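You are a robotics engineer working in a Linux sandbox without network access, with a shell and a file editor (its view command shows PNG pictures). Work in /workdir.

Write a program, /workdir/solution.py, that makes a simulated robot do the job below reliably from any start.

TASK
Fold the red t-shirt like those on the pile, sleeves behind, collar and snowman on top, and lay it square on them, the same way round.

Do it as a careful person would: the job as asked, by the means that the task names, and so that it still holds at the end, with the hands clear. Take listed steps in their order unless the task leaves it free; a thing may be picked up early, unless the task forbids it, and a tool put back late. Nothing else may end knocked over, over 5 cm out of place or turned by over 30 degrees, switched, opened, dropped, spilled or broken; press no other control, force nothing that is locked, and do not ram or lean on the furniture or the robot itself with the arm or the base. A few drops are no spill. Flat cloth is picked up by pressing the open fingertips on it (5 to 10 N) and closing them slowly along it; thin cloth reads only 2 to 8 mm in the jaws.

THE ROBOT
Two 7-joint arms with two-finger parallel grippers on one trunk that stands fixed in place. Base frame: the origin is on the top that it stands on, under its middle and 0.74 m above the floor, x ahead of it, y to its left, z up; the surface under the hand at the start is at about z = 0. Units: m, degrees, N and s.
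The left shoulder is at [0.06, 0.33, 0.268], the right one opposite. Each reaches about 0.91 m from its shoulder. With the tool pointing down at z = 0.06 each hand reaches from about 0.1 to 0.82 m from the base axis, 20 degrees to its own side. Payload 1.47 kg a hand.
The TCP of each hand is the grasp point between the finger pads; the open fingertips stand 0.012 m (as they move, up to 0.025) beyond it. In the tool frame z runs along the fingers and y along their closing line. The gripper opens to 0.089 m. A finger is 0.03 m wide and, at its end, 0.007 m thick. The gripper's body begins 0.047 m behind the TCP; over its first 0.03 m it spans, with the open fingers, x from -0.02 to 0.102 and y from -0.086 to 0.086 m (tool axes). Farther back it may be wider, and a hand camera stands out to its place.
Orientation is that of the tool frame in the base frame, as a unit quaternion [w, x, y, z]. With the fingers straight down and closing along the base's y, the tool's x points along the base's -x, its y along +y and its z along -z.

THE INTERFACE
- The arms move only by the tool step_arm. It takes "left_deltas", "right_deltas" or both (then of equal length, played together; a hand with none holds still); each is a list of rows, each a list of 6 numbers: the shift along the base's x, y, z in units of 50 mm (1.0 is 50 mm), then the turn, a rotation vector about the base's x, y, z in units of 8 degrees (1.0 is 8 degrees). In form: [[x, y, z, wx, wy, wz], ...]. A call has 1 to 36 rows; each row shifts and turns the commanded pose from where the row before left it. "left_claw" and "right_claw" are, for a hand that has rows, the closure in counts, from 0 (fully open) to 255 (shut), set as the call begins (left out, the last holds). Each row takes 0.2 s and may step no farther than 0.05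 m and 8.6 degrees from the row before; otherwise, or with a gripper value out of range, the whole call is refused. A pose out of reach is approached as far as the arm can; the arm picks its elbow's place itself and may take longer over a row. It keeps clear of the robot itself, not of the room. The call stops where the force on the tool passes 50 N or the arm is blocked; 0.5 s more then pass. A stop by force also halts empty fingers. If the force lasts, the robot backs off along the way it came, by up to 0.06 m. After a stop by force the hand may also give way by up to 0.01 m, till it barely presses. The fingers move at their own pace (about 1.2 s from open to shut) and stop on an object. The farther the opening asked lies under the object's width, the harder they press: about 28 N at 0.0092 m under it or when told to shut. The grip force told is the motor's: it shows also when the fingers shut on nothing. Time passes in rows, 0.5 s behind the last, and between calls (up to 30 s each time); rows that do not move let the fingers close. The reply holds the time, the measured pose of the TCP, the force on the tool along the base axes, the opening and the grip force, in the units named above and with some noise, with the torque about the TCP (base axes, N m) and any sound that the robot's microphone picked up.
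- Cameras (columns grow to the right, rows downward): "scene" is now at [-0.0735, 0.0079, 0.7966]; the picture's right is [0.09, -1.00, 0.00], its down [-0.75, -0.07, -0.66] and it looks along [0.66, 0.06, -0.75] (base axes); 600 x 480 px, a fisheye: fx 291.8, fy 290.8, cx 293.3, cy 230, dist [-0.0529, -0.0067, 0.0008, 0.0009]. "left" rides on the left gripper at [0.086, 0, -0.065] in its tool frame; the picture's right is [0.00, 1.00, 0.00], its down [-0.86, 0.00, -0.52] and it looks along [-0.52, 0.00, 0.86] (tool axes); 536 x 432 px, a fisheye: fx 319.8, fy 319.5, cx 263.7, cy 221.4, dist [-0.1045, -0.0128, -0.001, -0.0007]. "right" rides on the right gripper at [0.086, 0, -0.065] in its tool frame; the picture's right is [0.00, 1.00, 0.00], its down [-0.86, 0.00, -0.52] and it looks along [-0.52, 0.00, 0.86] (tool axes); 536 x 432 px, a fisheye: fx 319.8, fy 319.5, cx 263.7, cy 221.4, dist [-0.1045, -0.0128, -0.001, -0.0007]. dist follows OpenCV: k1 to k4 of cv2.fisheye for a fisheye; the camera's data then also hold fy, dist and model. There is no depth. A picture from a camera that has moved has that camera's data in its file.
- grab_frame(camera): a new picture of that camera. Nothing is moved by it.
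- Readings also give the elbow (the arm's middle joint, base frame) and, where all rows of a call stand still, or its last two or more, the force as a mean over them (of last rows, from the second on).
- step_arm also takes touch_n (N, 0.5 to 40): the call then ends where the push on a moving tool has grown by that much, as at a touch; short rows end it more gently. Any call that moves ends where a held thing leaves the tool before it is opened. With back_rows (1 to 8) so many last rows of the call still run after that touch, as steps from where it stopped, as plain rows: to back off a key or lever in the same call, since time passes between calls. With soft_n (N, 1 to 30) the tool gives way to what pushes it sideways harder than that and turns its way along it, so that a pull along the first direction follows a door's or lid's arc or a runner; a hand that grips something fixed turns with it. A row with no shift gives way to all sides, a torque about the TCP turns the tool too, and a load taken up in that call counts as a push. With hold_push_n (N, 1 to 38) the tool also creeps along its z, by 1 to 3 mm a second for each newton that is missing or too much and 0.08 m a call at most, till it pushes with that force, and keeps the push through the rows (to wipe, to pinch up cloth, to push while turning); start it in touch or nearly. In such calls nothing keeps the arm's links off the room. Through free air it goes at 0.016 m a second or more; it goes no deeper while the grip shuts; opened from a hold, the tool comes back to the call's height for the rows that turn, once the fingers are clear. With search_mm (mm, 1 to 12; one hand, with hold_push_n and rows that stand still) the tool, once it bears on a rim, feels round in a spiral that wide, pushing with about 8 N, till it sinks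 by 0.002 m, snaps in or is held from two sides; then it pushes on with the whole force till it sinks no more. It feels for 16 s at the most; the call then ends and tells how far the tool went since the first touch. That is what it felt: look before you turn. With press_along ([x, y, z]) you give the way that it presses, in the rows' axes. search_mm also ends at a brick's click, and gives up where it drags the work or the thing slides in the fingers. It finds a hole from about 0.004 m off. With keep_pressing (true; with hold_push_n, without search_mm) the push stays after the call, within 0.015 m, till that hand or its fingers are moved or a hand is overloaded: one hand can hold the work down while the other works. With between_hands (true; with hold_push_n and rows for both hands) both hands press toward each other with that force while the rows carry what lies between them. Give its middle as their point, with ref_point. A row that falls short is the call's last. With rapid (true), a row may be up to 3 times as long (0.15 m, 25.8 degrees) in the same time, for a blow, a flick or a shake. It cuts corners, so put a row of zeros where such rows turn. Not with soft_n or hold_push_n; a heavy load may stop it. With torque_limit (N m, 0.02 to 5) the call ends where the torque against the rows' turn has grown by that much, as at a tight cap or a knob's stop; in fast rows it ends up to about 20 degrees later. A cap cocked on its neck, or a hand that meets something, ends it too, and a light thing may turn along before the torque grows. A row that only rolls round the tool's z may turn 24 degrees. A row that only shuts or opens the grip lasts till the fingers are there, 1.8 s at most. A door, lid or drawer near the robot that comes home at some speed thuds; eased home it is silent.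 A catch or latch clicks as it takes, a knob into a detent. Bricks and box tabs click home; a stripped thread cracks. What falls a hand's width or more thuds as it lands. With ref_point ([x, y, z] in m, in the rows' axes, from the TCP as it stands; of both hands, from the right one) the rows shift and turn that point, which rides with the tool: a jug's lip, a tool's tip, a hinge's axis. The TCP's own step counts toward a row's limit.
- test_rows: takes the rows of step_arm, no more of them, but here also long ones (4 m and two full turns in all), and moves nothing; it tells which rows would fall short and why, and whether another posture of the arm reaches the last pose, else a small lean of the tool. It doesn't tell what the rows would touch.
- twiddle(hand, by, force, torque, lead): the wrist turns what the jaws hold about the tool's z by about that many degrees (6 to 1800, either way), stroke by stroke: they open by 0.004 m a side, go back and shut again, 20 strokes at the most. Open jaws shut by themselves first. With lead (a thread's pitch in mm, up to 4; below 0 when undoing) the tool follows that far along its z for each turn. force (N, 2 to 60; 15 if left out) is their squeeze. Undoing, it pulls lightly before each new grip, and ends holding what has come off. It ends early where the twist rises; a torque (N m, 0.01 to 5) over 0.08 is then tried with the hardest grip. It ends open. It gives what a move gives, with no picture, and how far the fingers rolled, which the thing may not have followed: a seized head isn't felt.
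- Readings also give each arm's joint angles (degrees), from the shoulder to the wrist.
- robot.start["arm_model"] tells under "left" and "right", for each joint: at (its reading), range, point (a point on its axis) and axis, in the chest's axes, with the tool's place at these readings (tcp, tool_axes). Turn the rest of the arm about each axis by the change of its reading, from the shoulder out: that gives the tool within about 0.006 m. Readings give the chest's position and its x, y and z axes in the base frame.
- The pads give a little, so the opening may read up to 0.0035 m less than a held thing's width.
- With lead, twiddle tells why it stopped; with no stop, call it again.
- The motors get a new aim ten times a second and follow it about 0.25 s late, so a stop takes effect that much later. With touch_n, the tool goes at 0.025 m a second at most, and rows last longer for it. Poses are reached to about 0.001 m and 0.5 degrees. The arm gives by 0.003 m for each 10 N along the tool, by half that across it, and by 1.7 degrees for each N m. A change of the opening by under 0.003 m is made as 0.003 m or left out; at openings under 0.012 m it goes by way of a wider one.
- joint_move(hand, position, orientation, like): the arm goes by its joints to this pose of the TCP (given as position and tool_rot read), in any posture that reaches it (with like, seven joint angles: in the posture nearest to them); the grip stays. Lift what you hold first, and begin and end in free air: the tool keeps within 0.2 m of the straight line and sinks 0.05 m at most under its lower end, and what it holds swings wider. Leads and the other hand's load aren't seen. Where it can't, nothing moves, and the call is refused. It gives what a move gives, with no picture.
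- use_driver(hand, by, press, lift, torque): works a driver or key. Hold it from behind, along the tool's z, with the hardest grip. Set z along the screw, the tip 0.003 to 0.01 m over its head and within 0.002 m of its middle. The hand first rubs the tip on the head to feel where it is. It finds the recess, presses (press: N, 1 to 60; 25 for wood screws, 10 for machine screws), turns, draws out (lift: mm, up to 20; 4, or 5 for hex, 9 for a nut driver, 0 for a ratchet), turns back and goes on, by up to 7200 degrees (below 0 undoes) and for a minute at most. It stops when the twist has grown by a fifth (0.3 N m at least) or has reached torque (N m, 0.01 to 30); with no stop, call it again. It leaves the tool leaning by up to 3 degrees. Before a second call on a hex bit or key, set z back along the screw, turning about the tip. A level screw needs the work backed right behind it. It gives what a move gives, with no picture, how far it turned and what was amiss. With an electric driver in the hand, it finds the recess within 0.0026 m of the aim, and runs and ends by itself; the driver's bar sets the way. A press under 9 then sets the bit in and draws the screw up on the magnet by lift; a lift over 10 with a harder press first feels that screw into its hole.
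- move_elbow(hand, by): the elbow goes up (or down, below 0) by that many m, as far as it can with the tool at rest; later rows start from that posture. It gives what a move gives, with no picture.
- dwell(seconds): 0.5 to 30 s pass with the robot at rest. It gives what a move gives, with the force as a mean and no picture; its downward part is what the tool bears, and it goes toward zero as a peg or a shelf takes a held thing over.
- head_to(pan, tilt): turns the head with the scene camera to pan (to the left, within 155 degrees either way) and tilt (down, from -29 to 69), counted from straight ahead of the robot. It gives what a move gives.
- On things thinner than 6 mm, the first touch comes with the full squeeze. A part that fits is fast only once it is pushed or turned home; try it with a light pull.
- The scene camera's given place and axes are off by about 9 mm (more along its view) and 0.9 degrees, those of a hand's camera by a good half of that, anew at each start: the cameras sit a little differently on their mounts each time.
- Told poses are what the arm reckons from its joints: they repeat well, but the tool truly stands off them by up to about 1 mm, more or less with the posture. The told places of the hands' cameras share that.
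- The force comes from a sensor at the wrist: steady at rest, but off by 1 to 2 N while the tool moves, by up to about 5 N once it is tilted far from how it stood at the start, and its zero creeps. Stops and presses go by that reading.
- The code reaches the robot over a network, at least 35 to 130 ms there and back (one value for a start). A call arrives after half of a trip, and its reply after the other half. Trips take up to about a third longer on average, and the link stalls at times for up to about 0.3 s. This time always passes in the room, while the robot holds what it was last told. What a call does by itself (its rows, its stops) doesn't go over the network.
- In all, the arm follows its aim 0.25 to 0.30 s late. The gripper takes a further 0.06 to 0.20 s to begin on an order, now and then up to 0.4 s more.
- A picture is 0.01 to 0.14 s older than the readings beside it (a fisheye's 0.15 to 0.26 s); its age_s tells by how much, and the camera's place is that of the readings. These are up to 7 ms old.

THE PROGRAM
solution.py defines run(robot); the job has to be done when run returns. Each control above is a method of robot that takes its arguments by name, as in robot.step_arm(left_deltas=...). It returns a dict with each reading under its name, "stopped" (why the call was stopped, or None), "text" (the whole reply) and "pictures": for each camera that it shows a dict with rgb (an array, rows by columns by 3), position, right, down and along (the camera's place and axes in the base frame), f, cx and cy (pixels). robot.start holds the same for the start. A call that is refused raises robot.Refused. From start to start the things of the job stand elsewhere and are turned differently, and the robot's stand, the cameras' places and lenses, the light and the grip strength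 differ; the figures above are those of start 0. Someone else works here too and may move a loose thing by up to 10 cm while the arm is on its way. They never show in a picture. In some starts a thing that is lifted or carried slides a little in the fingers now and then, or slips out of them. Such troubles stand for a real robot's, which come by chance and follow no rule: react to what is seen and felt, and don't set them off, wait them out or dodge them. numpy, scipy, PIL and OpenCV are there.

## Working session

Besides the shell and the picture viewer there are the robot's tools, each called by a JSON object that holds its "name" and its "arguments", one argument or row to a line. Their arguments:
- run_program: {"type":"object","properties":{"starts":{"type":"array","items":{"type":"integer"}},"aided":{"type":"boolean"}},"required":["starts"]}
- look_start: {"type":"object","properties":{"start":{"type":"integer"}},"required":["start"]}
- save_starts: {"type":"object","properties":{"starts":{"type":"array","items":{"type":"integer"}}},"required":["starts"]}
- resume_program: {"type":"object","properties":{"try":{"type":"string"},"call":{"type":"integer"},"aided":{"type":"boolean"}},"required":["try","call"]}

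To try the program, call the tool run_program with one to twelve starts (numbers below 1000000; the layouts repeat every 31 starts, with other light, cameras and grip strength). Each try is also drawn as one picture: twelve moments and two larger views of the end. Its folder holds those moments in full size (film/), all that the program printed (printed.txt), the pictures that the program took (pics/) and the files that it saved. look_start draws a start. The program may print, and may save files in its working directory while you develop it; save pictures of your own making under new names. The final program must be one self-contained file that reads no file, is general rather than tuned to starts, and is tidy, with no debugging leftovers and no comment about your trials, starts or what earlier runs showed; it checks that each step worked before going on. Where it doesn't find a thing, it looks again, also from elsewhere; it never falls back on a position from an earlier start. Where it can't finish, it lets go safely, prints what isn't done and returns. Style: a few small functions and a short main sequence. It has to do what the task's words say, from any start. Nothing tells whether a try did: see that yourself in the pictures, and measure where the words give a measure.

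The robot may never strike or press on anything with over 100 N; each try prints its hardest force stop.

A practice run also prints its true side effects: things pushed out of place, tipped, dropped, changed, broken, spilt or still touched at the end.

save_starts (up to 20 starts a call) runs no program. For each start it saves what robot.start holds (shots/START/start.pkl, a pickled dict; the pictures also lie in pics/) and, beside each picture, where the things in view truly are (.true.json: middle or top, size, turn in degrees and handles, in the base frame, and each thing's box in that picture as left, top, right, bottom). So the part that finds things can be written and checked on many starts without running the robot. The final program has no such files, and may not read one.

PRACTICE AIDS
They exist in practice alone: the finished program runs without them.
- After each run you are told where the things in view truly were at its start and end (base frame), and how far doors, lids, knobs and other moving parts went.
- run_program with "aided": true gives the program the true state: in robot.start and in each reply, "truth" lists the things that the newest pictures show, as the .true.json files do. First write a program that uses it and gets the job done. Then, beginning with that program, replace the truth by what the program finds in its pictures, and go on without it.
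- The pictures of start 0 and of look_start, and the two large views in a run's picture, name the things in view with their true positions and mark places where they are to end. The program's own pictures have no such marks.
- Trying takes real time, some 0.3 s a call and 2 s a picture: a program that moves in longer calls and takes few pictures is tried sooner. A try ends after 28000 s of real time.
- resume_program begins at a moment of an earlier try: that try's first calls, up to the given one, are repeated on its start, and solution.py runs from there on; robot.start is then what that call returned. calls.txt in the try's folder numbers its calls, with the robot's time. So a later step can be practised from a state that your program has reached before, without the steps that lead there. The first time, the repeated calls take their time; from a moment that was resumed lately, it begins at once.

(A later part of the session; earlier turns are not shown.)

View /workdir/tmp/e.png

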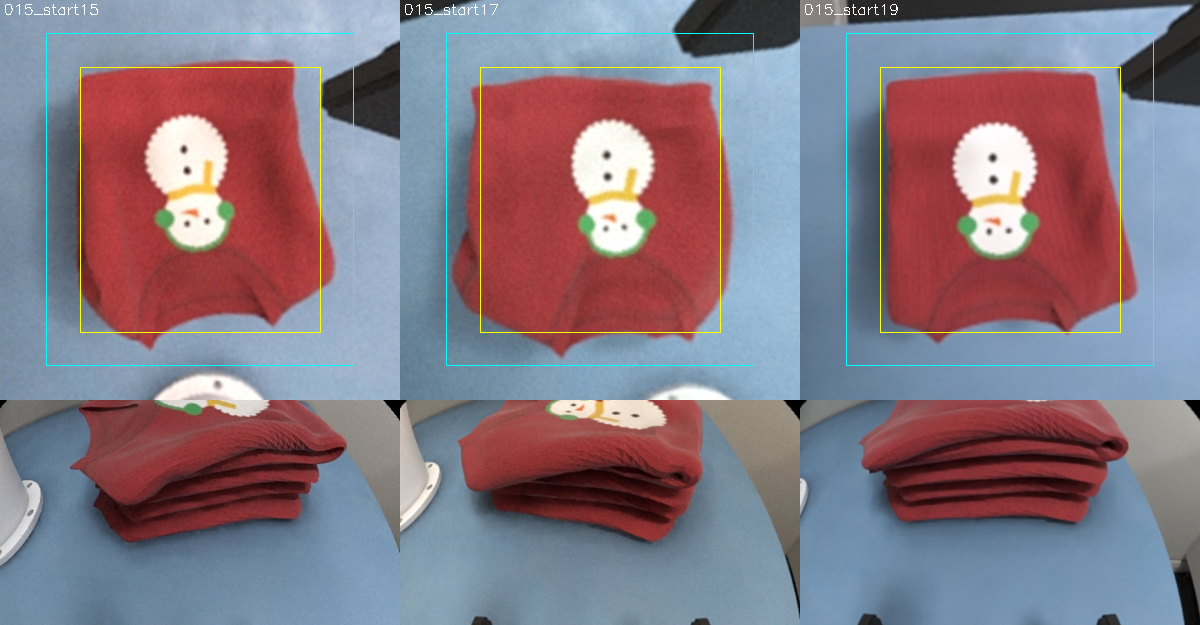

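```bash
cd /workdir && cat sol.py
```

```text
"""Fold the red t-shirt and lay it square on the pile."""
from dataclasses import dataclass, replace

import cv2
import numpy as np
from scipy import ndimage
from scipy.spatial.transform import Rotation

HANDS = ("left", "right")
SHOULDER = {"left": np.array([0.06, 0.33, 0.268]), "right": np.array([0.06, -0.33, 0.268])}
UPPER_ARM, FOREARM = 0.298, 0.351
CAMERA_IN_TOOL = np.array([0.086, 0.0, -0.065])
CAMERA_AXES = ("right", "down", "along")
CELL = 0.001
TABLE = np.stack(np.meshgrid(np.arange(-0.08, 0.6, CELL), np.arange(-0.5, 0.65, CELL), indexing="ij"), -1)
LOOKOUTS = np.array([[0.3, 0.0], [0.33, 0.3], [0.33, 0.42], [0.35, -0.12]])
P = dict(crease=0.004, turn=0.004, drag=0.04, far_roll=30, near_roll=12, low_z=0.07, rel_z=0.045, mid=0.008, grip_v=0.027, tilt=27, dz=-0.001,
         hover_roll=55, hover_u=0.005, end_roll=35, end_u=0.004, end_z=0.045, claw1=135, claw2=120, dip=0.175, level=0.03, claw3=170)


class Trouble(Exception):
    """A step did not work."""


# ---------------------------------------------------------------- geometry

@dataclass
class Garment:
    """An outline seen from above; u runs from the collar to the hem or fold, v to the left of that."""
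    centre: np.ndarray
    yaw: float
    length: float = 0.0
    width: float = 0.0
    span: float = 0.0
    ragged: float = 0.0
    motif: np.ndarray = None
    top: float = 0.0

    def at(self, u, v, z=0.0):
        c, s = np.cos(np.radians(self.yaw)), np.sin(np.radians(self.yaw))
        return np.array([self.centre[0] + c * u - s * v, self.centre[1] + s * u + c * v, z])

    def local(self, points):
        c, s = np.cos(np.radians(self.yaw)), np.sin(np.radians(self.yaw))
        return (np.asarray(points)[..., :2] - self.centre) @ np.array([[c, -s], [s, c]])


def wrap(angle):
    return (angle + 180) % 360 - 180


def tool(heading, tilt=0.0, roll=0.0):
    """Fingers down, camera side toward heading; tilt points them that way, roll to the left of it."""
    return Rotation.from_euler("ZXY", [heading, roll, -tilt], degrees=True) * Rotation.from_euler("X", 180, degrees=True)


def wrist(hand, pose):
    """The wrist's place, seen from the shoulder, at a pose of the tool."""
    along = pose[1].apply([0, 0, 1])
    gap = pose[0] - 0.247 * along - SHOULDER[hand]
    across = gap - (gap @ along) * along
    return gap - 0.076 * across / np.linalg.norm(across)


def elbow_up(hand, pose):
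    """Rough joint angles for a pose, with the elbow right above the line from shoulder to wrist."""
    sign, (x, y, z), side = -1 if hand == "left" else 1, wrist(hand, pose), pose[1].apply([1, 0, 0])
    reach = np.linalg.norm([x, y, z])
    bearing, heading, rise, lift, bend = np.degrees([
        np.arctan2(y, x), np.arctan2(side[1], side[0]), np.arcsin(z / reach),
        np.arccos(np.clip((UPPER_ARM ** 2 + reach ** 2 - FOREARM ** 2) / (2 * UPPER_ARM * reach), -1, 1)),
        np.arccos(np.clip((UPPER_ARM ** 2 + FOREARM ** 2 - reach ** 2) / (2 * UPPER_ARM * FOREARM), -1, 1))])
    shoulder, elbow = 80 - rise - lift, 203 - bend
    return [sign * bearing, shoulder, 0, elbow, 0, 180 - shoulder - elbow, wrap(sign * (bearing - heading))]


# ---------------------------------------------------------------- seeing

def from_above(picture, z):
    """The red, green and blue of a fisheye picture at every cell of the table, raised to height z."""
    rays = np.dstack([TABLE, np.full(TABLE.shape[:2], z)]) - picture["position"]
    x, y, depth = (rays @ picture[axis] for axis in CAMERA_AXES)
    radius = np.hypot(x, y) + 1e-9
    angle = np.arctan2(radius, depth)
    bent = np.where(angle < 1.3, angle * (1 + np.polyval([*picture["dist"][::-1], 0], angle ** 2)), 9.0)
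    column, row = picture["cx"] + picture["f"] * bent * x / radius, picture["cy"] + picture["fy"] * bent * y / radius
    view = cv2.remap(picture["rgb"], column.astype(np.float32), row.astype(np.float32), cv2.INTER_LINEAR)
    return cv2.GaussianBlur(view.astype(np.float32), (0, 0), 1).transpose(2, 0, 1)


def is_red(r, g, b):
    return ndimage.binary_opening((r > 1.45 * g) & (r > 1.3 * b) & (r > 25), iterations=2)


def outline(points, motif, yaw):
    """Fit a mirror axis to the points of a garment, starting from a rough yaw."""
    shape = Garment(points.mean(axis=0), yaw, motif=motif)
    for _ in range(4):
        u, v = shape.local(points).T
        stations = np.linspace(u.min() + 0.2 * np.ptp(u), u.max() - 0.08 * np.ptp(u), 30)
        cuts = [v[np.abs(u - station) < 2 * CELL] for station in stations]
        low, high = np.array([(cut.min(), cut.max()) for cut in cuts]).T
        width = np.median((high - low)[15:])
        plain = np.abs(high - low - width) <= max(0.01, np.median(np.abs(high - low - width)))
        slope, offset = np.polyfit(stations[plain], (low + high)[plain] / 2, 1)
        far = np.median([u[np.abs(v - k * width) < 2 * CELL].max(initial=0) for k in np.linspace(-0.3, 0.3, 7)])
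        shape = replace(shape, centre=shape.at((u.min() + far) / 2, offset)[:2], length=far - u.min(),
                        yaw=wrap(shape.yaw + np.degrees(np.arctan(slope))), width=width, span=np.ptp(v),
                        ragged=np.abs(v).max() - width / 2)
    return shape


def garments(picture, z):
    """Every red garment with a snowman on top, taken to lie at height z."""
    r, g, b = from_above(picture, z)
    red = is_red(r, g, b)
    labels = ndimage.label(red)[0]
    found = []
    for label in 1 + np.flatnonzero(np.bincount(labels.ravel())[1:] * CELL ** 2 > 0.01):
        body = ndimage.binary_fill_holes(labels == label)
        holes, count = ndimage.label(body & ~red)
        if not count:
            continue
        snowman = ndimage.binary_fill_holes(holes == 1 + np.bincount(holes.ravel())[1:].argmax())
        earmuffs = snowman & (g > 1.2 * r) & (g > 1.1 * b)
        if snowman.sum() * CELL ** 2 < 0.002 or earmuffs.sum() < 10:
            continue
        motif = TABLE[snowman].mean(axis=0)
        axis = np.linalg.eigh(np.cov(TABLE[snowman].T))[1][:, 1]
        axis *= np.sign(axis @ (motif - TABLE[earmuffs].mean(axis=0)))
        found.append(replace(outline(TABLE[body], motif, np.degrees(np.arctan2(axis[1], axis[0]))), top=z))
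    return found


def nearest(picture, z, place):
    found = [shape for shape in garments(picture, z) if np.linalg.norm(shape.centre - place) < 0.14]
    if not found:
        raise Trouble("no shirt with a snowman where one was expected")
    return min(found, key=lambda shape: np.linalg.norm(shape.centre - place))


def parallax(pictures, z, place, leeway):
    """The shift of the camera, along the columns of leeway(picture), that makes all views agree on the snowman's place."""
    motifs = [nearest(picture, z, place).motif for picture in pictures]
    terms = []
    for picture, motif in zip(pictures, motifs):
        slope, shifts = (motif - picture["position"][:2]) / (z - picture["position"][2]), leeway(picture)
        terms.append(np.c_[np.eye(2), np.outer(slope, shifts[2]) - shifts[:2]])
    fit = np.linalg.lstsq(np.vstack(terms), np.concatenate(motifs), rcond=None)[0]
    if np.abs(np.vstack(terms) @ fit - np.concatenate(motifs)).max() > 0.005 or np.abs(fit[2:]).max() > 0.05:
        raise Trouble("the views of a shirt disagree")
    return fit[2:]


def camera_axes(picture):
    return np.array([picture[axis] for axis in CAMERA_AXES]).T


# ---------------------------------------------------------------- moving

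class Rig:
    """The robot with its latest readings."""

    def __init__(self, robot):
        self.robot, self.now = robot, robot.start
        self.camera_error = np.zeros(3)

    def call(self, name, **arguments):
        self.now = getattr(self.robot, name)(**arguments)
        if self.now["stopped"]:
            raise Trouble(self.now["stopped"])

    def pose(self, hand):
        return np.array(self.now[hand + "_position"]), Rotation.from_quat(self.now[hand + "_tool_rot"], scalar_first=True)

    def picture(self, camera):
        picture = self.robot.grab_frame(camera=camera)["pictures"][camera]
        if camera == "left":
            picture["position"] = picture["position"] + camera_axes(picture) @ self.camera_error
        return picture

    def move(self, *poses, step=0.025, claw=None):
        """Go through poses, each a dict from hand to (position, rotation)."""
        last = {hand: self.pose(hand) for hand in poses[0]}
        rows = {hand: [] for hand in last}
        for pose in poses:
            legs = {hand: (pose[hand][0] - last[hand][0], (pose[hand][1] * last[hand][1].inv()).as_rotvec(degrees=True))
                    for hand in last}
            count = 1 + int(max(max(np.linalg.norm(a) / step, np.linalg.norm(b) / 8) for a, b in legs.values()))
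            for hand, (shift, turn) in legs.items():
                rows[hand] += [(np.r_[shift / 0.05, turn / 8] / count).tolist()] * count
            last = pose
        claws = {} if claw is None else {hand + "_claw": claw for hand in rows}
        for first in range(0, len(next(iter(rows.values()))), 36):
            self.call("step_arm", **{hand + "_deltas": rows[hand][first:first + 36] for hand in rows}, **claws)
        if max(np.linalg.norm(self.pose(hand)[0] - last[hand][0]) for hand in last) > 0.015:
            raise Trouble("a hand fell short of its aim")

    def stay(self, rows, claw=None, **options):
        claws = {} if claw is None else {hand + "_claw": claw for hand in HANDS}
        self.call("step_arm", **{hand + "_deltas": [[0] * 6] * rows for hand in HANDS}, **claws, **options)

    def swing(self, hand, pose):
        """Go by the joints to a pose in free air, with the elbow up and so clear of the wall behind."""
        self.call("joint_move", hand=hand, position=pose[0].tolist(), orientation=pose[1].as_quat(scalar_first=True).tolist(),
                  like=[float(angle) for angle in elbow_up(hand, pose)])

    def pinch(self):
        self.stay(7, hold_push_n=7, press_along=[0, 0, -1])
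        self.stay(1, claw=255, hold_push_n=7, press_along=[0, 0, -1])
        self.check_hold()

    def check_hold(self):
        if min(self.now[hand + "_gripper_width"] for hand in HANDS) < 0.0015:
            raise Trouble("a hand holds no cloth")


# ---------------------------------------------------------------- looking

def look_down(rig, place, height, heading=90, roll=0):
    """A picture by the left hand's camera from above a place."""
    rig.swing("left", (np.r_[place, height] - tool(heading, 20, roll).apply(CAMERA_IN_TOOL), tool(heading, 20, roll)))
    rig.call("dwell", seconds=0.5)
    return rig.picture("left")


def search(rig, z, wanted, name):
    """The rough place of a garment, by the scene camera or else by the hand's camera from one lookout after another."""
    for lookout in (None, *LOOKOUTS):
        picture = rig.picture("scene") if lookout is None else look_down(rig, lookout, 0.46, roll=15)
        for shape in filter(wanted, garments(picture, z)):
            return shape.centre
    raise Trouble(f"the {name} was not found")


def calibrate(rig, place):
    """Learn how far the hand's camera sits from its told place, from three views of the flat shirt."""
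    pictures = [look_down(rig, place + [0, shift], 0.48, heading) for heading, shift in ((-90, 0), (90, 0), (90, 0.16))]
    rig.camera_error += parallax(pictures, 0.003, place, camera_axes)


def measure_pile(rig, place, top=0.05):
    pictures = [look_down(rig, place + shift, 0.44, roll=20) for shift in ([0.06, -0.09], [0.05, 0.04])]
    top -= parallax(pictures, top, place, lambda picture: np.eye(3)[:, 2:])[0]
    return replace(nearest(pictures[1], top - 0.008, place), top=top)


# ---------------------------------------------------------------- folding

def fold_sides(rig, shirt, pile):
    """Lift the shirt by its right fold line and lay it down in a Z, so that both sides end beneath it."""
    def bar(frame, v, z, lean=0.0):
        return {"right": (frame.at(0.055 - shirt.length / 2, v, z), tool(frame.yaw, -15, P["near_roll"] * lean)),
                "left": (frame.at(shirt.length / 2 - 0.03, v, z), tool(frame.yaw, 0, P["far_roll"] * lean))}

    crease = P["crease"] - pile.span / 2
    hang = shirt.span / 2 - crease
    turn = pile.span + P["turn"]
    body = turn - 0.02
    bed = Garment(np.array([0.272, 0.015]), 0.0)
    end = crease + 0.01
    edge = end + body + P["drag"]
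    for hand in HANDS:
        rig.swing(hand, bar(shirt, crease, 0.14)[hand])
    rig.move(bar(shirt, crease, 0.034), claw=P["claw1"])
    rig.pinch()
    rig.move(bar(shirt, crease, 0.05), bar(shirt, crease + 0.03, 0.12))
    rig.move(bar(bed, -0.02, 0.25), bar(bed, edge - 0.15, hang + 0.03))
    rig.check_hold()
    rig.move(bar(bed, edge - 0.14, hang), bar(bed, edge, turn), step=0.015)
    rig.move(bar(bed, edge - 0.55 * body, 0.02 + 0.72 * body, 1), bar(bed, edge - 0.88 * body, P["low_z"], 1),
             bar(bed, end, P["rel_z"], 1), step=0.015)
    rig.check_hold()
    rig.stay(1, claw=170)
    rig.move(bar(bed, end - 0.015, 0.085, 1), bar(bed, end, 0.16))
    return bed


def fold_onto_pile(rig, strip, pile):
    """Lift the strip by its middle, so that its halves hang together, and lay it on the pile."""
    side = max(0.056, strip.width / 2 - P["grip_v"])

    def bar(frame, u, z, roll=0.0):
        right = frame.at(u, -side, z + P["dz"])
        rolls = [r for r in np.arange(roll, -31, -1.0) if np.linalg.norm(wrist("right", (right, tool(frame.yaw + 90, P["tilt"], r)))) < 0.63]
        if not rolls:
            raise Trouble("the pile is out of the right hand's reach")
        return {"left": (frame.at(u, side, z), tool(frame.yaw + 90, -5, roll)),
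                "right": (right, tool(frame.yaw + 90, P["tilt"], rolls[0]))}

    def between(share):
        return Garment(strip.centre + share * (pile.centre - strip.centre), strip.yaw + share * wrap(pile.yaw - strip.yaw))

    half, back, end = strip.length / 2, P["hover_u"] - pile.length / 2, pile.length / 2 - P["end_u"]
    carry = pile.top + half + 0.02
    rig.swing("left", (strip.at(0, side + 0.06, 0.16), tool(strip.yaw + 90, -5)))
    rig.swing("right", (strip.at(0, -side, 0.16), tool(strip.yaw + 90, P["tilt"] - 10)))
    rig.move(bar(strip, P["mid"], 0.1), bar(strip, P["mid"], 0.04), claw=P["claw2"])
    rig.pinch()
    rig.move(bar(strip, P["mid"], 0.12), bar(strip, P["mid"], carry), step=0.02)
    rig.check_hold()
    rig.move(bar(between(0.4), 0, carry, 0.5 * P["hover_roll"]), bar(between(0.8), back / 2, carry, P["hover_roll"]),
             bar(pile, back, carry, P["hover_roll"]))
    rig.check_hold()
    rig.move(bar(pile, back, pile.top + P["dip"], P["hover_roll"]), step=0.012)
    arc = [bar(pile, back + (end - P["level"] - back) * np.sin(a), pile.top + P["end_z"] + 0.005 + (P["dip"] - P["end_z"]) * np.cos(a),
               P["hover_roll"] + (P["end_roll"] - P["hover_roll"]) * np.sin(a)) for a in np.radians([20, 40, 60, 85])]
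    rig.move(*arc[:2], step=0.012)
    rig.move(*arc[2:], bar(pile, end, pile.top + P["end_z"], P["end_roll"]), step=0.012)
    rig.check_hold()
    rig.stay(1, claw=P["claw3"])
    rig.move(bar(pile, end + 0.02, pile.top + 0.085, P["end_roll"]), bar(pile, end, pile.top + 0.15, 20), step=0.02)
    rig.move({"right": (np.array([0.35, -0.05, 0.25]), tool(90, 20))}, step=0.04)


def park(rig):
    rig.swing("right", (np.array([0.36, -0.3, 0.27]), tool(0)))
    rig.stay(1, claw=0)


def run(robot):
    rig = Rig(robot)
    try:
        rig.call("head_to", pan=10, tilt=65)
        park(rig)
        place = search(rig, 0.003, lambda shape: shape.length > 0.3, "shirt")
        calibrate(rig, place)
        pile = measure_pile(rig, search(rig, 0.05, lambda shape: shape.length < 0.3, "pile"))
        shirt = nearest(look_down(rig, place, 0.48), 0.003, place)
        bed = fold_sides(rig, shirt, pile)
        park(rig)
        pile = measure_pile(rig, pile.centre)
        strip = nearest(look_down(rig, bed.centre, 0.42), 0.012, bed.centre)
        fold_onto_pile(rig, strip, pile)
        park(rig)
        result = measure_pile(rig, pile.centre, pile.top)
    except (Trouble, robot.Refused) as trouble:
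        print("Not done:", trouble)
```

```bash
cd /workdir && cat cfg.py harness.py build.py ev.py side.sh; ls; ls tries 2>/dev/null | tail -5
```

```text
COMMON=dict(snap=['left'])
VARIANTS={15:{},16:{},17:dict(dz=-0.004),18:dict(dz=-0.004),19:dict(level=0.05),20:dict(level=0.05),21:dict(claw2=150),22:dict(claw2=150),25:dict(end_roll=55),27:dict(tilt=18,grip_v=0.018)}
TRACE=['nearest','measure_pile','parallax']


# ================= development harness =================
import time as _time
def log(*a):
    with open('log.txt','a') as f: print(*a,file=f)
def _fmt(g):
    return f"c={np.round(g.centre,3).tolist()} yaw={g.yaw:.1f} L={g.length:.3f} W={g.width:.3f} span={g.span:.3f} rag={g.ragged:.3f} motif={np.round(g.local(g.motif),3).tolist()} top={g.top:.3f}"
class _Spy:
    def __init__(s,r): s.r=r; s.start=r.start; s.Refused=r.Refused; s.n=0; s.snap=False; s.seen=set()
    def truth(s,l):
        for t in l.get('truth',[]):
            if t['name']=='red t-shirt': log('   T',*[f'{k}={t[k]}'.replace(', ',',') for k in t if k not in('name','box','lies_open')])
        f=[t for t in l.get('truth',[]) if t['name'].startswith('folded') and t['centre'][2]>0.045]
        if f and getattr(s,'pl',None)!=f[0]['centre']: s.pl=f[0]['centre']; log('   PILE',[f[0]['centre'][:2],f[0]['yaw']-90])
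    def __getattr__(s,name):
        def f(**k):
            s.n+=1
            try: l=getattr(s.r,name)(**k)
            except s.Refused as e: log(s.n,name,'REFUSED',e); raise
            if name=='test_rows': log(s.n,name,l['text']); return l
            if name not in('grab_frame','dwell'):
                log(s.n,name,'t=%.1f'%l['time'],l['stopped'] or '',*[f"| {h[0]} {np.round(l[h+'_position'],3).tolist()} Fz{l[h+'_force'][2]} w{l[h+'_gripper_width']} g{l[h+'_grip_force']} q{np.round(l[h+'_joint angles']).astype(int).tolist()}".replace(', ',',') for h in HANDS])
                for ln in l['text'].split('\n'):
                    if (':' not in ln or 'hardest' in ln or 'short' in ln or 'row' in ln) and ln not in s.seen: log('    !',ln); s.seen.add(ln)
            if s.snap and name=='step_arm' and max(l[h+'_gripper_width'] for h in HANDS)<0.035:
                for c in s.snap: s.n+=1; m=s.r.grab_frame(camera=c)
                s.truth(m)
            return l
        return f
def _trace(name):
    f=globals()[name]
    def g(*a,**k):
        r=f(*a,**k)
        for x in (r if isinstance(r,(list,tuple)) else [r]):
            if isinstance(x,Garment) and x.motif is not None: log('  ',name,_fmt(x))
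        if name=='parallax': log('   parallax',np.round(r,4))
        return r
    globals()[name]=g
_run=run
def run(robot):
    t=_time.time(); spy=_Spy(robot)
    key=tuple(robot.start['head pan, tilt'])
    v=dict(COMMON,**VARIANTS.get(KEYS.get(key),{})); log('variant',v)
    spy.snap=v.pop('snap',False)
    for k,x in v.items():
        if 'P' in globals() and k in P: P[k]=x
        else: globals()[k]=x
    for n in TRACE:
        if n in globals(): _trace(n)
    try: _run(spy)
    except Exception as e:
        import traceback; log(traceback.format_exc()); print('CRASH',repr(e)[:100]); return
    if 'after' in globals(): after(spy)
    spy.truth(robot.grab_frame(camera='scene'))
    log('real',round(_time.time()-t))

def after(spy):
    try:
        rig=Rig(spy); rig.now=spy.dwell(seconds=0.5)
        c=np.array(spy.pl[:2]); rig.swing('right',(np.r_[c+[0,-0.24],0.2],tool(90,55))); rig.move({'right':(np.r_[c+[0,-0.2],0.06],tool(90,60))}); rig.picture('right')
    except Exception as e: log('after',e)
import sys,pickle,glob,os
keys={tuple(pickle.load(open(f,'rb'))['head pan, tilt']):int(f.split('/')[1]) for f in glob.glob('shots/*/start.pkl')}
cfg=open('cfg.py').read()
open('solution.py','w').write(open('sol.py').read()+open('harness.py').read()+f'KEYS={keys}\n'+cfg)
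compile(open('solution.py').read(),'s','exec')
import sys,glob,re,json,numpy as np,cv2,geo
from k3 import piles
ims=[]
pat=sys.argv[1]
for d in sorted(glob.glob(f'runs/{pat}_start*'),key=lambda d:(d[:8],int(d.split('start')[1]))):
    n=int(d.split('start')[1]); L=open(d+'/log.txt').read().split('\n')
    c,al=piles[n%31]
    Pl=[l for l in L if l.startswith('   PILE')]
    if Pl: c,al=json.loads(Pl[-1][8:])
    c=np.array(c); R=np.array([[np.cos(np.radians(al)),-np.sin(np.radians(al))],[np.sin(np.radians(al)),np.cos(np.radians(al))]])
    T=[l for l in L if l.startswith('   T ')]
    loc=lambda p:np.round(np.r_[(np.array(p[:2])-c)@R,p[2]]*1000).astype(int).tolist()
    print('==',d,L[0][8:].replace("'snap': ['left'], ",''),[l for l in L if l.startswith('real')])
    for l in L:
        if '!' in l or 'REFUSED' in l: print(l[:200])
    st=[l for l in L if 'top=0.012' in l]
    if st: print('  strip',st[-1].split('c=')[1])
    if st:
        k=[i for i,l in enumerate(L) if l is st[-1]][0]; t={k:json.loads(v) for k,v in (w.split('=') for w in [l for l in L[:k] if l.startswith('   T ')][-1].split()[1:])}
        cy=float(st[-1].split('c=[')[1].split(']')[0].split(',')[1]); print('   strip hem v',[(round((p[1]-cy)*1000),round(p[2]*1000)) for p in t['own_corners'][:2]],'slv',[round((p[1]-cy)*1000) for p in t['own_corners'][2:]],'top',t['top_z'])
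    if T:
        t={k:json.loads(v) for k,v in (w.split('=') for w in T[-1].split()[1:])}
        print('  c',loc(t['centre'])[:2],'corners',[loc(p)[:2] for p in t['corners']],'hem',[loc(p) for p in t['own_corners'][:2]],'slv',[loc(p)[:2] for p in t['own_corners'][2:]],'neck',loc(t['neck']),'top',t['top_z'])
    fp=[l for l in L if 'measure_pile' in l]
    if fp and len(sys.argv)>2: print('  seen',fp[-1].split('c=')[1])
    best=None
    for f in sorted(glob.glob(d+'/pics/*left.png'))[::-1][:4]:
        p=geo.load(f); e=np.linalg.norm(np.array(p['position'][:2])-c)
        if best is None or e<best[0]-0.02: best=(e,p)
    p=best[1]; s=np.arange(0.15,-0.15,-0.00075); U,V=np.meshgrid(s,s,indexing='ij')
    XY=np.stack([U,V],-1)@R.T+c; uv=geo.project(p,np.dstack([XY,np.full_like(U,0.078)])).astype(np.float32)
    im=cv2.remap(p['rgb'],uv[...,0],uv[...,1],cv2.INTER_CUBIC)
    px=lambda u,v:(int((0.15-v)/0.00075),int((0.15-u)/0.00075))
    cv2.rectangle(im,px(.0995,.09),px(-.0995,-.09),(255,255,0),1); cv2.rectangle(im,px(.1245,.115),px(-.1245,-.115),(0,255,255),1)
    cv2.putText(im,d[5:],(3,14),0,0.5,(255,255,255),1); ims.append(im)
cols=min(4,len(ims))
while len(ims)%cols: ims.append(ims[0]*0)
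geo.save('tmp/e.png',np.vstack([np.hstack(ims[i:i+cols]) for i in range(0,len(ims),cols)]))
F=""; for d in $(ls -d runs/$1_start* | sort -V); do F="$F $(ls $d/pics/*right.png | tail -1)"; done
python3 - $F <<'P'
import sys,cv2,numpy as np
e=cv2.imread('tmp/e.png'); cols=e.shape[1]//400; S=[cv2.resize(cv2.imread(f)[20:290,30:510],(400,225)) for f in sys.argv[1:]]
while len(S)%cols: S.append(S[0]*0)
cv2.imwrite('tmp/e.png',np.vstack([np.vstack([e[i*400:i*400+400],np.hstack(S[i*cols:i*cols+cols])]) for i in range(len(S)//cols)]))
P
build.py
cfg.py
dry.py
e1.py
e2.py
e3.py
e4.py
e5.py
ev.py
geo.py
harness.py
k2.py
k3.py
k4.py
k5.py
k6.py
k7.py
kin.py
lib.py
mk.sh
mock.py
mont.py
pics
runs
shots
side.sh
sol.py
sol_v1.py
solution.py
start0
tmp
ts.py
v1.py
v2.py
```

```bash
cd /workdir && python3 ev.py 015 && sh side.sh 015 && python3 build.py && ls runs | tail -4 && ls runs/015_start19 runs/015_start19/pics
```

```text
== runs/015_start15 {'snap': ['left']} ['real 465']
  strip [0.269, 0.012] yaw=0.4 L=0.388 W=0.157 span=0.161 rag=0.002 motif=[-0.08, 0.001] top=0.012
   strip hem v [(-25, 2), (12, 1)] slv [-15, 50] top 0.024
  c [9, -3] corners [[99, -76], [90, 83], [-94, 58], [-62, -106]] hem [[-78, -56, 66], [-79, 18, 69]] slv [[-31, -15], [-44, 15]] neck [-92, -14, 67] top 0.103
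== runs/015_start17 {'dz': -0.004} ['real 591']
  strip [0.269, 0.021] yaw=-0.0 L=0.387 W=0.169 span=0.184 rag=0.008 motif=[-0.074, -0.01] top=0.012
   strip hem v [(-29, 2), (53, 2)] slv [-25, 43] top 0.027
  c [1, 0] corners [[86, 94], [-77, 91], [-68, -105], [88, -82]] hem [[-102, -40, 69], [-81, 50, 78]] slv [[-59, 35], [-48, 11]] neck [-97, -19, 73] top 0.107
== runs/015_start19 {'level': 0.05} ['real 490']
  strip [0.271, 0.014] yaw=1.9 L=0.386 W=0.157 span=0.160 rag=0.002 motif=[-0.08, 0.002] top=0.012
   strip hem v [(-27, 2), (22, 1)] slv [-33, 51] top 0.022
  c [6, 0] corners [[97, -70], [91, 86], [-89, 84], [-67, -105]] hem [[-79, -52, 67], [-84, 22, 69]] slv [[-37, -6], [-48, 24]] neck [-93, -2, 65] top 0.096
014_start27
015_start15
015_start17
015_start19
runs/015_start19:
calls.txt
film
film.png
log.txt
pics
printed.txt
solution.py

runs/015_start19/pics:
000_left.json
000_left.png
000_right.json
000_right.png
000_scene.json
000_scene.png
005_scene.json
005_scene.png
008_left.json
008_left.png
012_left.json
012_left.png
015_left.json
015_left.png
016_scene.json
016_scene.png
019_left.json
019_left.png
023_left.json
023_left.png
026_left.json
026_left.png
035_left.json
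035_left.png
037_left.json
037_left.png
039_left.json
039_left.png
042_left.json
042_left.png
044_left.json
044_left.png
047_left.json
047_left.png
049_left.json
049_left.png
055_left.json
055_left.png
059_left.json
059_left.png
062_left.json
062_left.png
071_left.json
071_left.png
073_left.json
073_left.png
076_left.json
076_left.png
078_left.json
078_left.png
080_left.json
080_left.png
083_left.json
083_left.png
085_left.json
085_left.png
087_left.json
087_left.png
090_left.json
090_left.png
096_left.json
096_left.png
099_left.json
099_left.png
104_right.json
104_right.png
105_scene.json
105_scene.png
```

View /workdir/tmp/e.png

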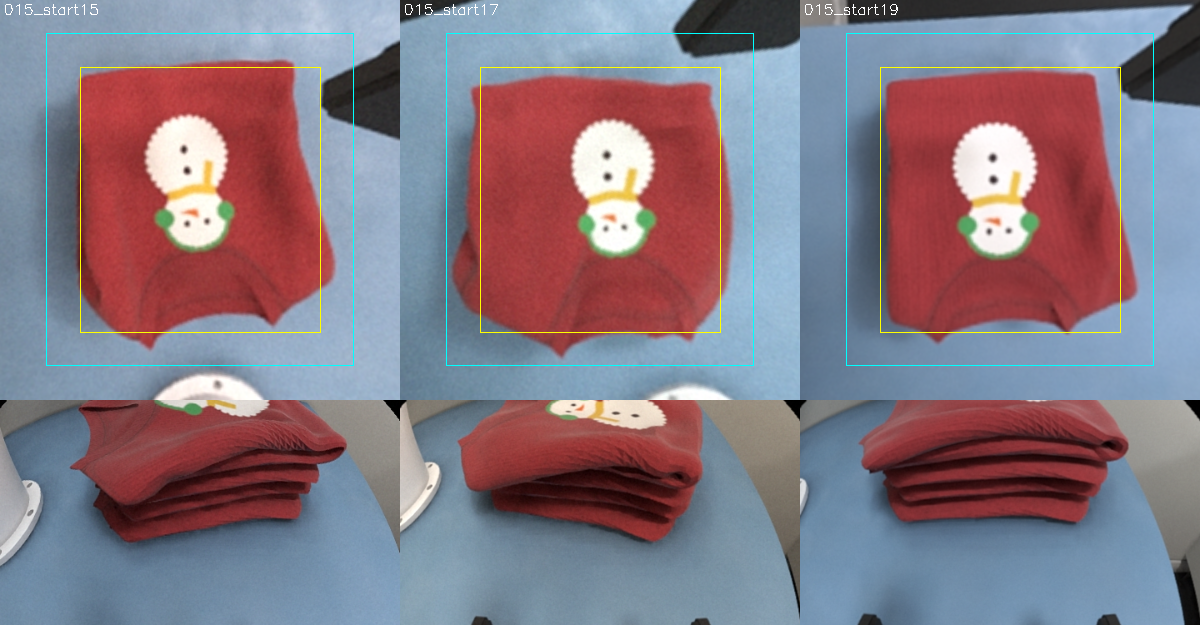

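{"name": "run_program", "arguments": {
  "starts": [16,18,20,21,22,25,27],
  "aided": true
}}

```text
start 16: the program ran to its end; ended at 121 s after 87 calls; force stops 0; side effects: none; picture: runs/016_start16/film.png
truly, at the start (base frame, m): red t-shirt middle [0.255, -0.03, 0.002], its own corners (two of the hem, then the upper outer ends) [[0.473, -0.163, 0.002], [0.446, 0.137, 0.003], [0.134, 0.19, 0.003], [0.174, -0.269, 0.003]], the middle of its top edge [0.076, -0.046, 0.002], 100% lying open; folded red t-shirt middle [0.276, 0.336, 0.051], turned 121.0 degrees; folded red t-shirt middle [0.275, 0.346, 0.03], turned 122.0 degrees; folded red t-shirt middle [0.274, 0.337, 0.01], turned 120.0 degrees; yarn peg middle [0.253, -0.52, 0.065], turned 90.0 degrees; yarn peg middle [0.197, -0.52, 0.065], turned 90.0 degrees; yarn peg middle [0.253, -0.575, 0.065], turned 90.0 degrees
truly, at the end (base frame, m): red t-shirt middle [0.292, 0.338, 0.073], its own corners (two of the hem, then the upper outer ends) [[0.247, 0.25, 0.071], [0.201, 0.316, 0.069], [0.27, 0.302, 0.066], [0.238, 0.311, 0.07]], the middle of its top edge [0.214, 0.277, 0.063], 30% lying open; folded red t-shirt middle [0.276, 0.336, 0.051], turned 121.0 degrees; folded red t-shirt middle [0.274, 0.337, 0.01], turned 120.0 degrees; folded red t-shirt middle [0.275, 0.346, 0.03], turned 122.0 degrees

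start 18: the program ran to its end; ended at 131 s after 87 calls; force stops 0; side effects: none; picture: runs/016_start18/film.png
truly, at the start (base frame, m): red t-shirt middle [0.255, -0.03, 0.002], its own corners (two of the hem, then the upper outer ends) [[0.473, -0.163, 0.002], [0.446, 0.137, 0.003], [0.134, 0.19, 0.003], [0.174, -0.269, 0.003]], the middle of its top edge [0.076, -0.046, 0.002], 100% lying open; folded red t-shirt middle [0.348, 0.279, 0.051], turned 80.0 degrees; folded red t-shirt middle [0.351, 0.286, 0.03], turned 81.0 degrees; folded red t-shirt middle [0.345, 0.281, 0.01], turned 78.0 degrees; yarn peg middle [0.253, -0.52, 0.065], turned 90.0 degrees; yarn peg middle [0.197, -0.52, 0.065], turned 90.0 degrees; yarn peg middle [0.253, -0.575, 0.065], turned 90.0 degrees; yarn peg middle [0.197, -0.575, 0.065], turned 90.0 degrees
truly, at the end (base frame, m): red t-shirt middle [0.349, 0.28, 0.074], its own corners (two of the hem, then the upper outer ends) [[0.247, 0.242, 0.064], [0.275, 0.317, 0.075], [0.317, 0.267, 0.066], [0.289, 0.3, 0.074]], the middle of its top edge [0.253, 0.305, 0.063], 29% lying open; folded red t-shirt middle [0.348, 0.279, 0.051], turned 80.0 degrees; folded red t-shirt middle [0.345, 0.281, 0.01], turned 78.0 degrees; folded red t-shirt middle [0.351, 0.286, 0.03], turned 81.0 degrees

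start 20: the program ran to its end; ended at 116 s after 87 calls; force stops 0; side effects: none; picture: runs/016_start20/film.png
truly, at the start (base frame, m): red t-shirt middle [0.255, -0.03, 0.002], its own corners (two of the hem, then the upper outer ends) [[0.473, -0.163, 0.002], [0.446, 0.137, 0.003], [0.134, 0.19, 0.003], [0.174, -0.269, 0.003]], the middle of its top edge [0.076, -0.046, 0.002], 100% lying open; folded red t-shirt middle [0.28, 0.35, 0.051], turned 112.0 degrees; folded red t-shirt middle [0.279, 0.354, 0.03], turned 113.0 degrees; folded red t-shirt middle [0.276, 0.345, 0.01], turned 110.0 degrees; yarn peg middle [0.253, -0.52, 0.065], turned 90.0 degrees; yarn peg middle [0.197, -0.52, 0.065], turned 90.0 degrees; yarn peg middle [0.253, -0.575, 0.065], turned 90.0 degrees
truly, at the end (base frame, m): red t-shirt middle [0.289, 0.355, 0.074], its own corners (two of the hem, then the upper outer ends) [[0.237, 0.269, 0.067], [0.206, 0.338, 0.068], [0.263, 0.343, 0.066], [0.228, 0.355, 0.077]], the middle of its top edge [0.198, 0.318, 0.063], 28% lying open; folded red t-shirt middle [0.28, 0.35, 0.051], turned 112.0 degrees; folded red t-shirt middle [0.276, 0.345, 0.01], turned 110.0 degrees; folded red t-shirt middle [0.279, 0.354, 0.03], turned 113.0 degrees

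start 21: the program ran to its end; ended at 122 s after 87 calls; force stops 0; side effects: none; picture: runs/016_start21/film.png
truly, at the start (base frame, m): red t-shirt middle [0.255, -0.03, 0.002], its own corners (two of the hem, then the upper outer ends) [[0.473, -0.163, 0.002], [0.446, 0.137, 0.003], [0.134, 0.19, 0.003], [0.174, -0.269, 0.003]], the middle of its top edge [0.076, -0.046, 0.002], 100% lying open; folded red t-shirt middle [0.336, 0.277, 0.051], turned 91.0 degrees; folded red t-shirt middle [0.336, 0.282, 0.03], turned 92.0 degrees; folded red t-shirt middle [0.33, 0.277, 0.01], turned 90.0 degrees; yarn peg middle [0.253, -0.52, 0.065], turned 90.0 degrees
truly, at the end (base frame, m): red t-shirt middle [0.333, 0.277, 0.072], its own corners (two of the hem, then the upper outer ends) [[0.247, 0.192, 0.065], [0.239, 0.313, 0.07], [0.284, 0.288, 0.068], [0.275, 0.272, 0.067]], the middle of its top edge [0.237, 0.277, 0.067], 32% lying open; folded red t-shirt middle [0.336, 0.277, 0.051], turned 91.0 degrees; folded red t-shirt middle [0.33, 0.277, 0.01], turned 90.0 degrees; folded red t-shirt middle [0.336, 0.282, 0.03], turned 92.0 degrees

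start 22: the program ran to its end; ended at 137 s after 93 calls; force stops 0; side effects: none; picture: runs/016_start22/film.png
truly, at the start (base frame, m): red t-shirt middle [0.255, -0.03, 0.002], its own corners (two of the hem, then the upper outer ends) [[0.473, -0.163, 0.002], [0.446, 0.137, 0.003], [0.134, 0.19, 0.003], [0.174, -0.269, 0.003]], the middle of its top edge [0.076, -0.046, 0.002], 100% lying open; folded red t-shirt middle [0.322, 0.366, 0.051], turned 90.0 degrees; folded red t-shirt middle [0.322, 0.372, 0.03], turned 92.0 degrees; folded red t-shirt middle [0.317, 0.366, 0.01], turned 89.0 degrees; yarn peg middle [0.253, -0.52, 0.065], turned 90.0 degrees; yarn peg middle [0.197, -0.52, 0.065], turned 90.0 degrees
truly, at the end (base frame, m): red t-shirt middle [0.32, 0.362, 0.074], its own corners (two of the hem, then the upper outer ends) [[0.234, 0.29, 0.064], [0.229, 0.398, 0.069], [0.28, 0.336, 0.071], [0.255, 0.366, 0.068]], the middle of its top edge [0.223, 0.368, 0.065], 30% lying open; folded red t-shirt middle [0.322, 0.366, 0.051], turned 90.0 degrees; folded red t-shirt middle [0.317, 0.366, 0.01], turned 89.0 degrees; folded red t-shirt middle [0.322, 0.372, 0.03], turned 92.0 degrees

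start 25: the program ran to its end; ended at 128 s after 87 calls; force stops 0; side effects: none; picture: runs/016_start25/film.png
truly, at the start (base frame, m): red t-shirt middle [0.255, -0.03, 0.002], its own corners (two of the hem, then the upper outer ends) [[0.473, -0.163, 0.002], [0.446, 0.137, 0.003], [0.134, 0.19, 0.003], [0.174, -0.269, 0.003]], the middle of its top edge [0.076, -0.046, 0.002], 100% lying open; folded red t-shirt middle [0.269, 0.375, 0.051], turned 92.0 degrees; folded red t-shirt middle [0.269, 0.38, 0.03], turned 93.0 degrees; folded red t-shirt middle [0.263, 0.375, 0.01], turned 91.0 degrees; yarn peg middle [0.253, -0.52, 0.065], turned 90.0 degrees; yarn peg middle [0.197, -0.52, 0.065], turned 90.0 degrees; yarn peg middle [0.253, -0.575, 0.065], turned 90.0 degrees
truly, at the end (base frame, m): red t-shirt middle [0.266, 0.375, 0.074], its own corners (two of the hem, then the upper outer ends) [[0.17, 0.319, 0.066], [0.171, 0.411, 0.073], [0.221, 0.363, 0.066], [0.227, 0.403, 0.074]], the middle of its top edge [0.17, 0.354, 0.073], 29% lying open; folded red t-shirt middle [0.269, 0.375, 0.051], turned 92.0 degrees; folded red t-shirt middle [0.263, 0.375, 0.01], turned 91.0 degrees; folded red t-shirt middle [0.269, 0.38, 0.03], turned 93.0 degrees

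start 27: the program ran to its end; ended at 116 s after 87 calls; force stops 0; side effects: none; picture: runs/016_start27/film.png
truly, at the start (base frame, m): red t-shirt middle [0.255, -0.03, 0.002], its own corners (two of the hem, then the upper outer ends) [[0.473, -0.163, 0.002], [0.446, 0.137, 0.003], [0.134, 0.19, 0.003], [0.174, -0.269, 0.003]], the middle of its top edge [0.076, -0.046, 0.002], 100% lying open; folded red t-shirt middle [0.33, 0.325, 0.051], turned 94.0 degrees; folded red t-shirt middle [0.33, 0.329, 0.03], turned 95.0 degrees; folded red t-shirt middle [0.325, 0.324, 0.01], turned 93.0 degrees; yarn peg middle [0.253, -0.52, 0.065], turned 90.0 degrees; yarn peg middle [0.197, -0.52, 0.065], turned 90.0 degrees
truly, at the end (base frame, m): red t-shirt middle [0.337, 0.325, 0.073], its own corners (two of the hem, then the upper outer ends) [[0.243, 0.267, 0.063], [0.248, 0.355, 0.073], [0.292, 0.317, 0.066], [0.287, 0.338, 0.077]], the middle of its top edge [0.239, 0.301, 0.067], 30% lying open; folded red t-shirt middle [0.33, 0.325, 0.051], turned 94.0 degrees; folded red t-shirt middle [0.325, 0.324, 0.01], turned 93.0 degrees; folded red t-shirt middle [0.33, 0.329, 0.03], turned 95.0 degrees
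```

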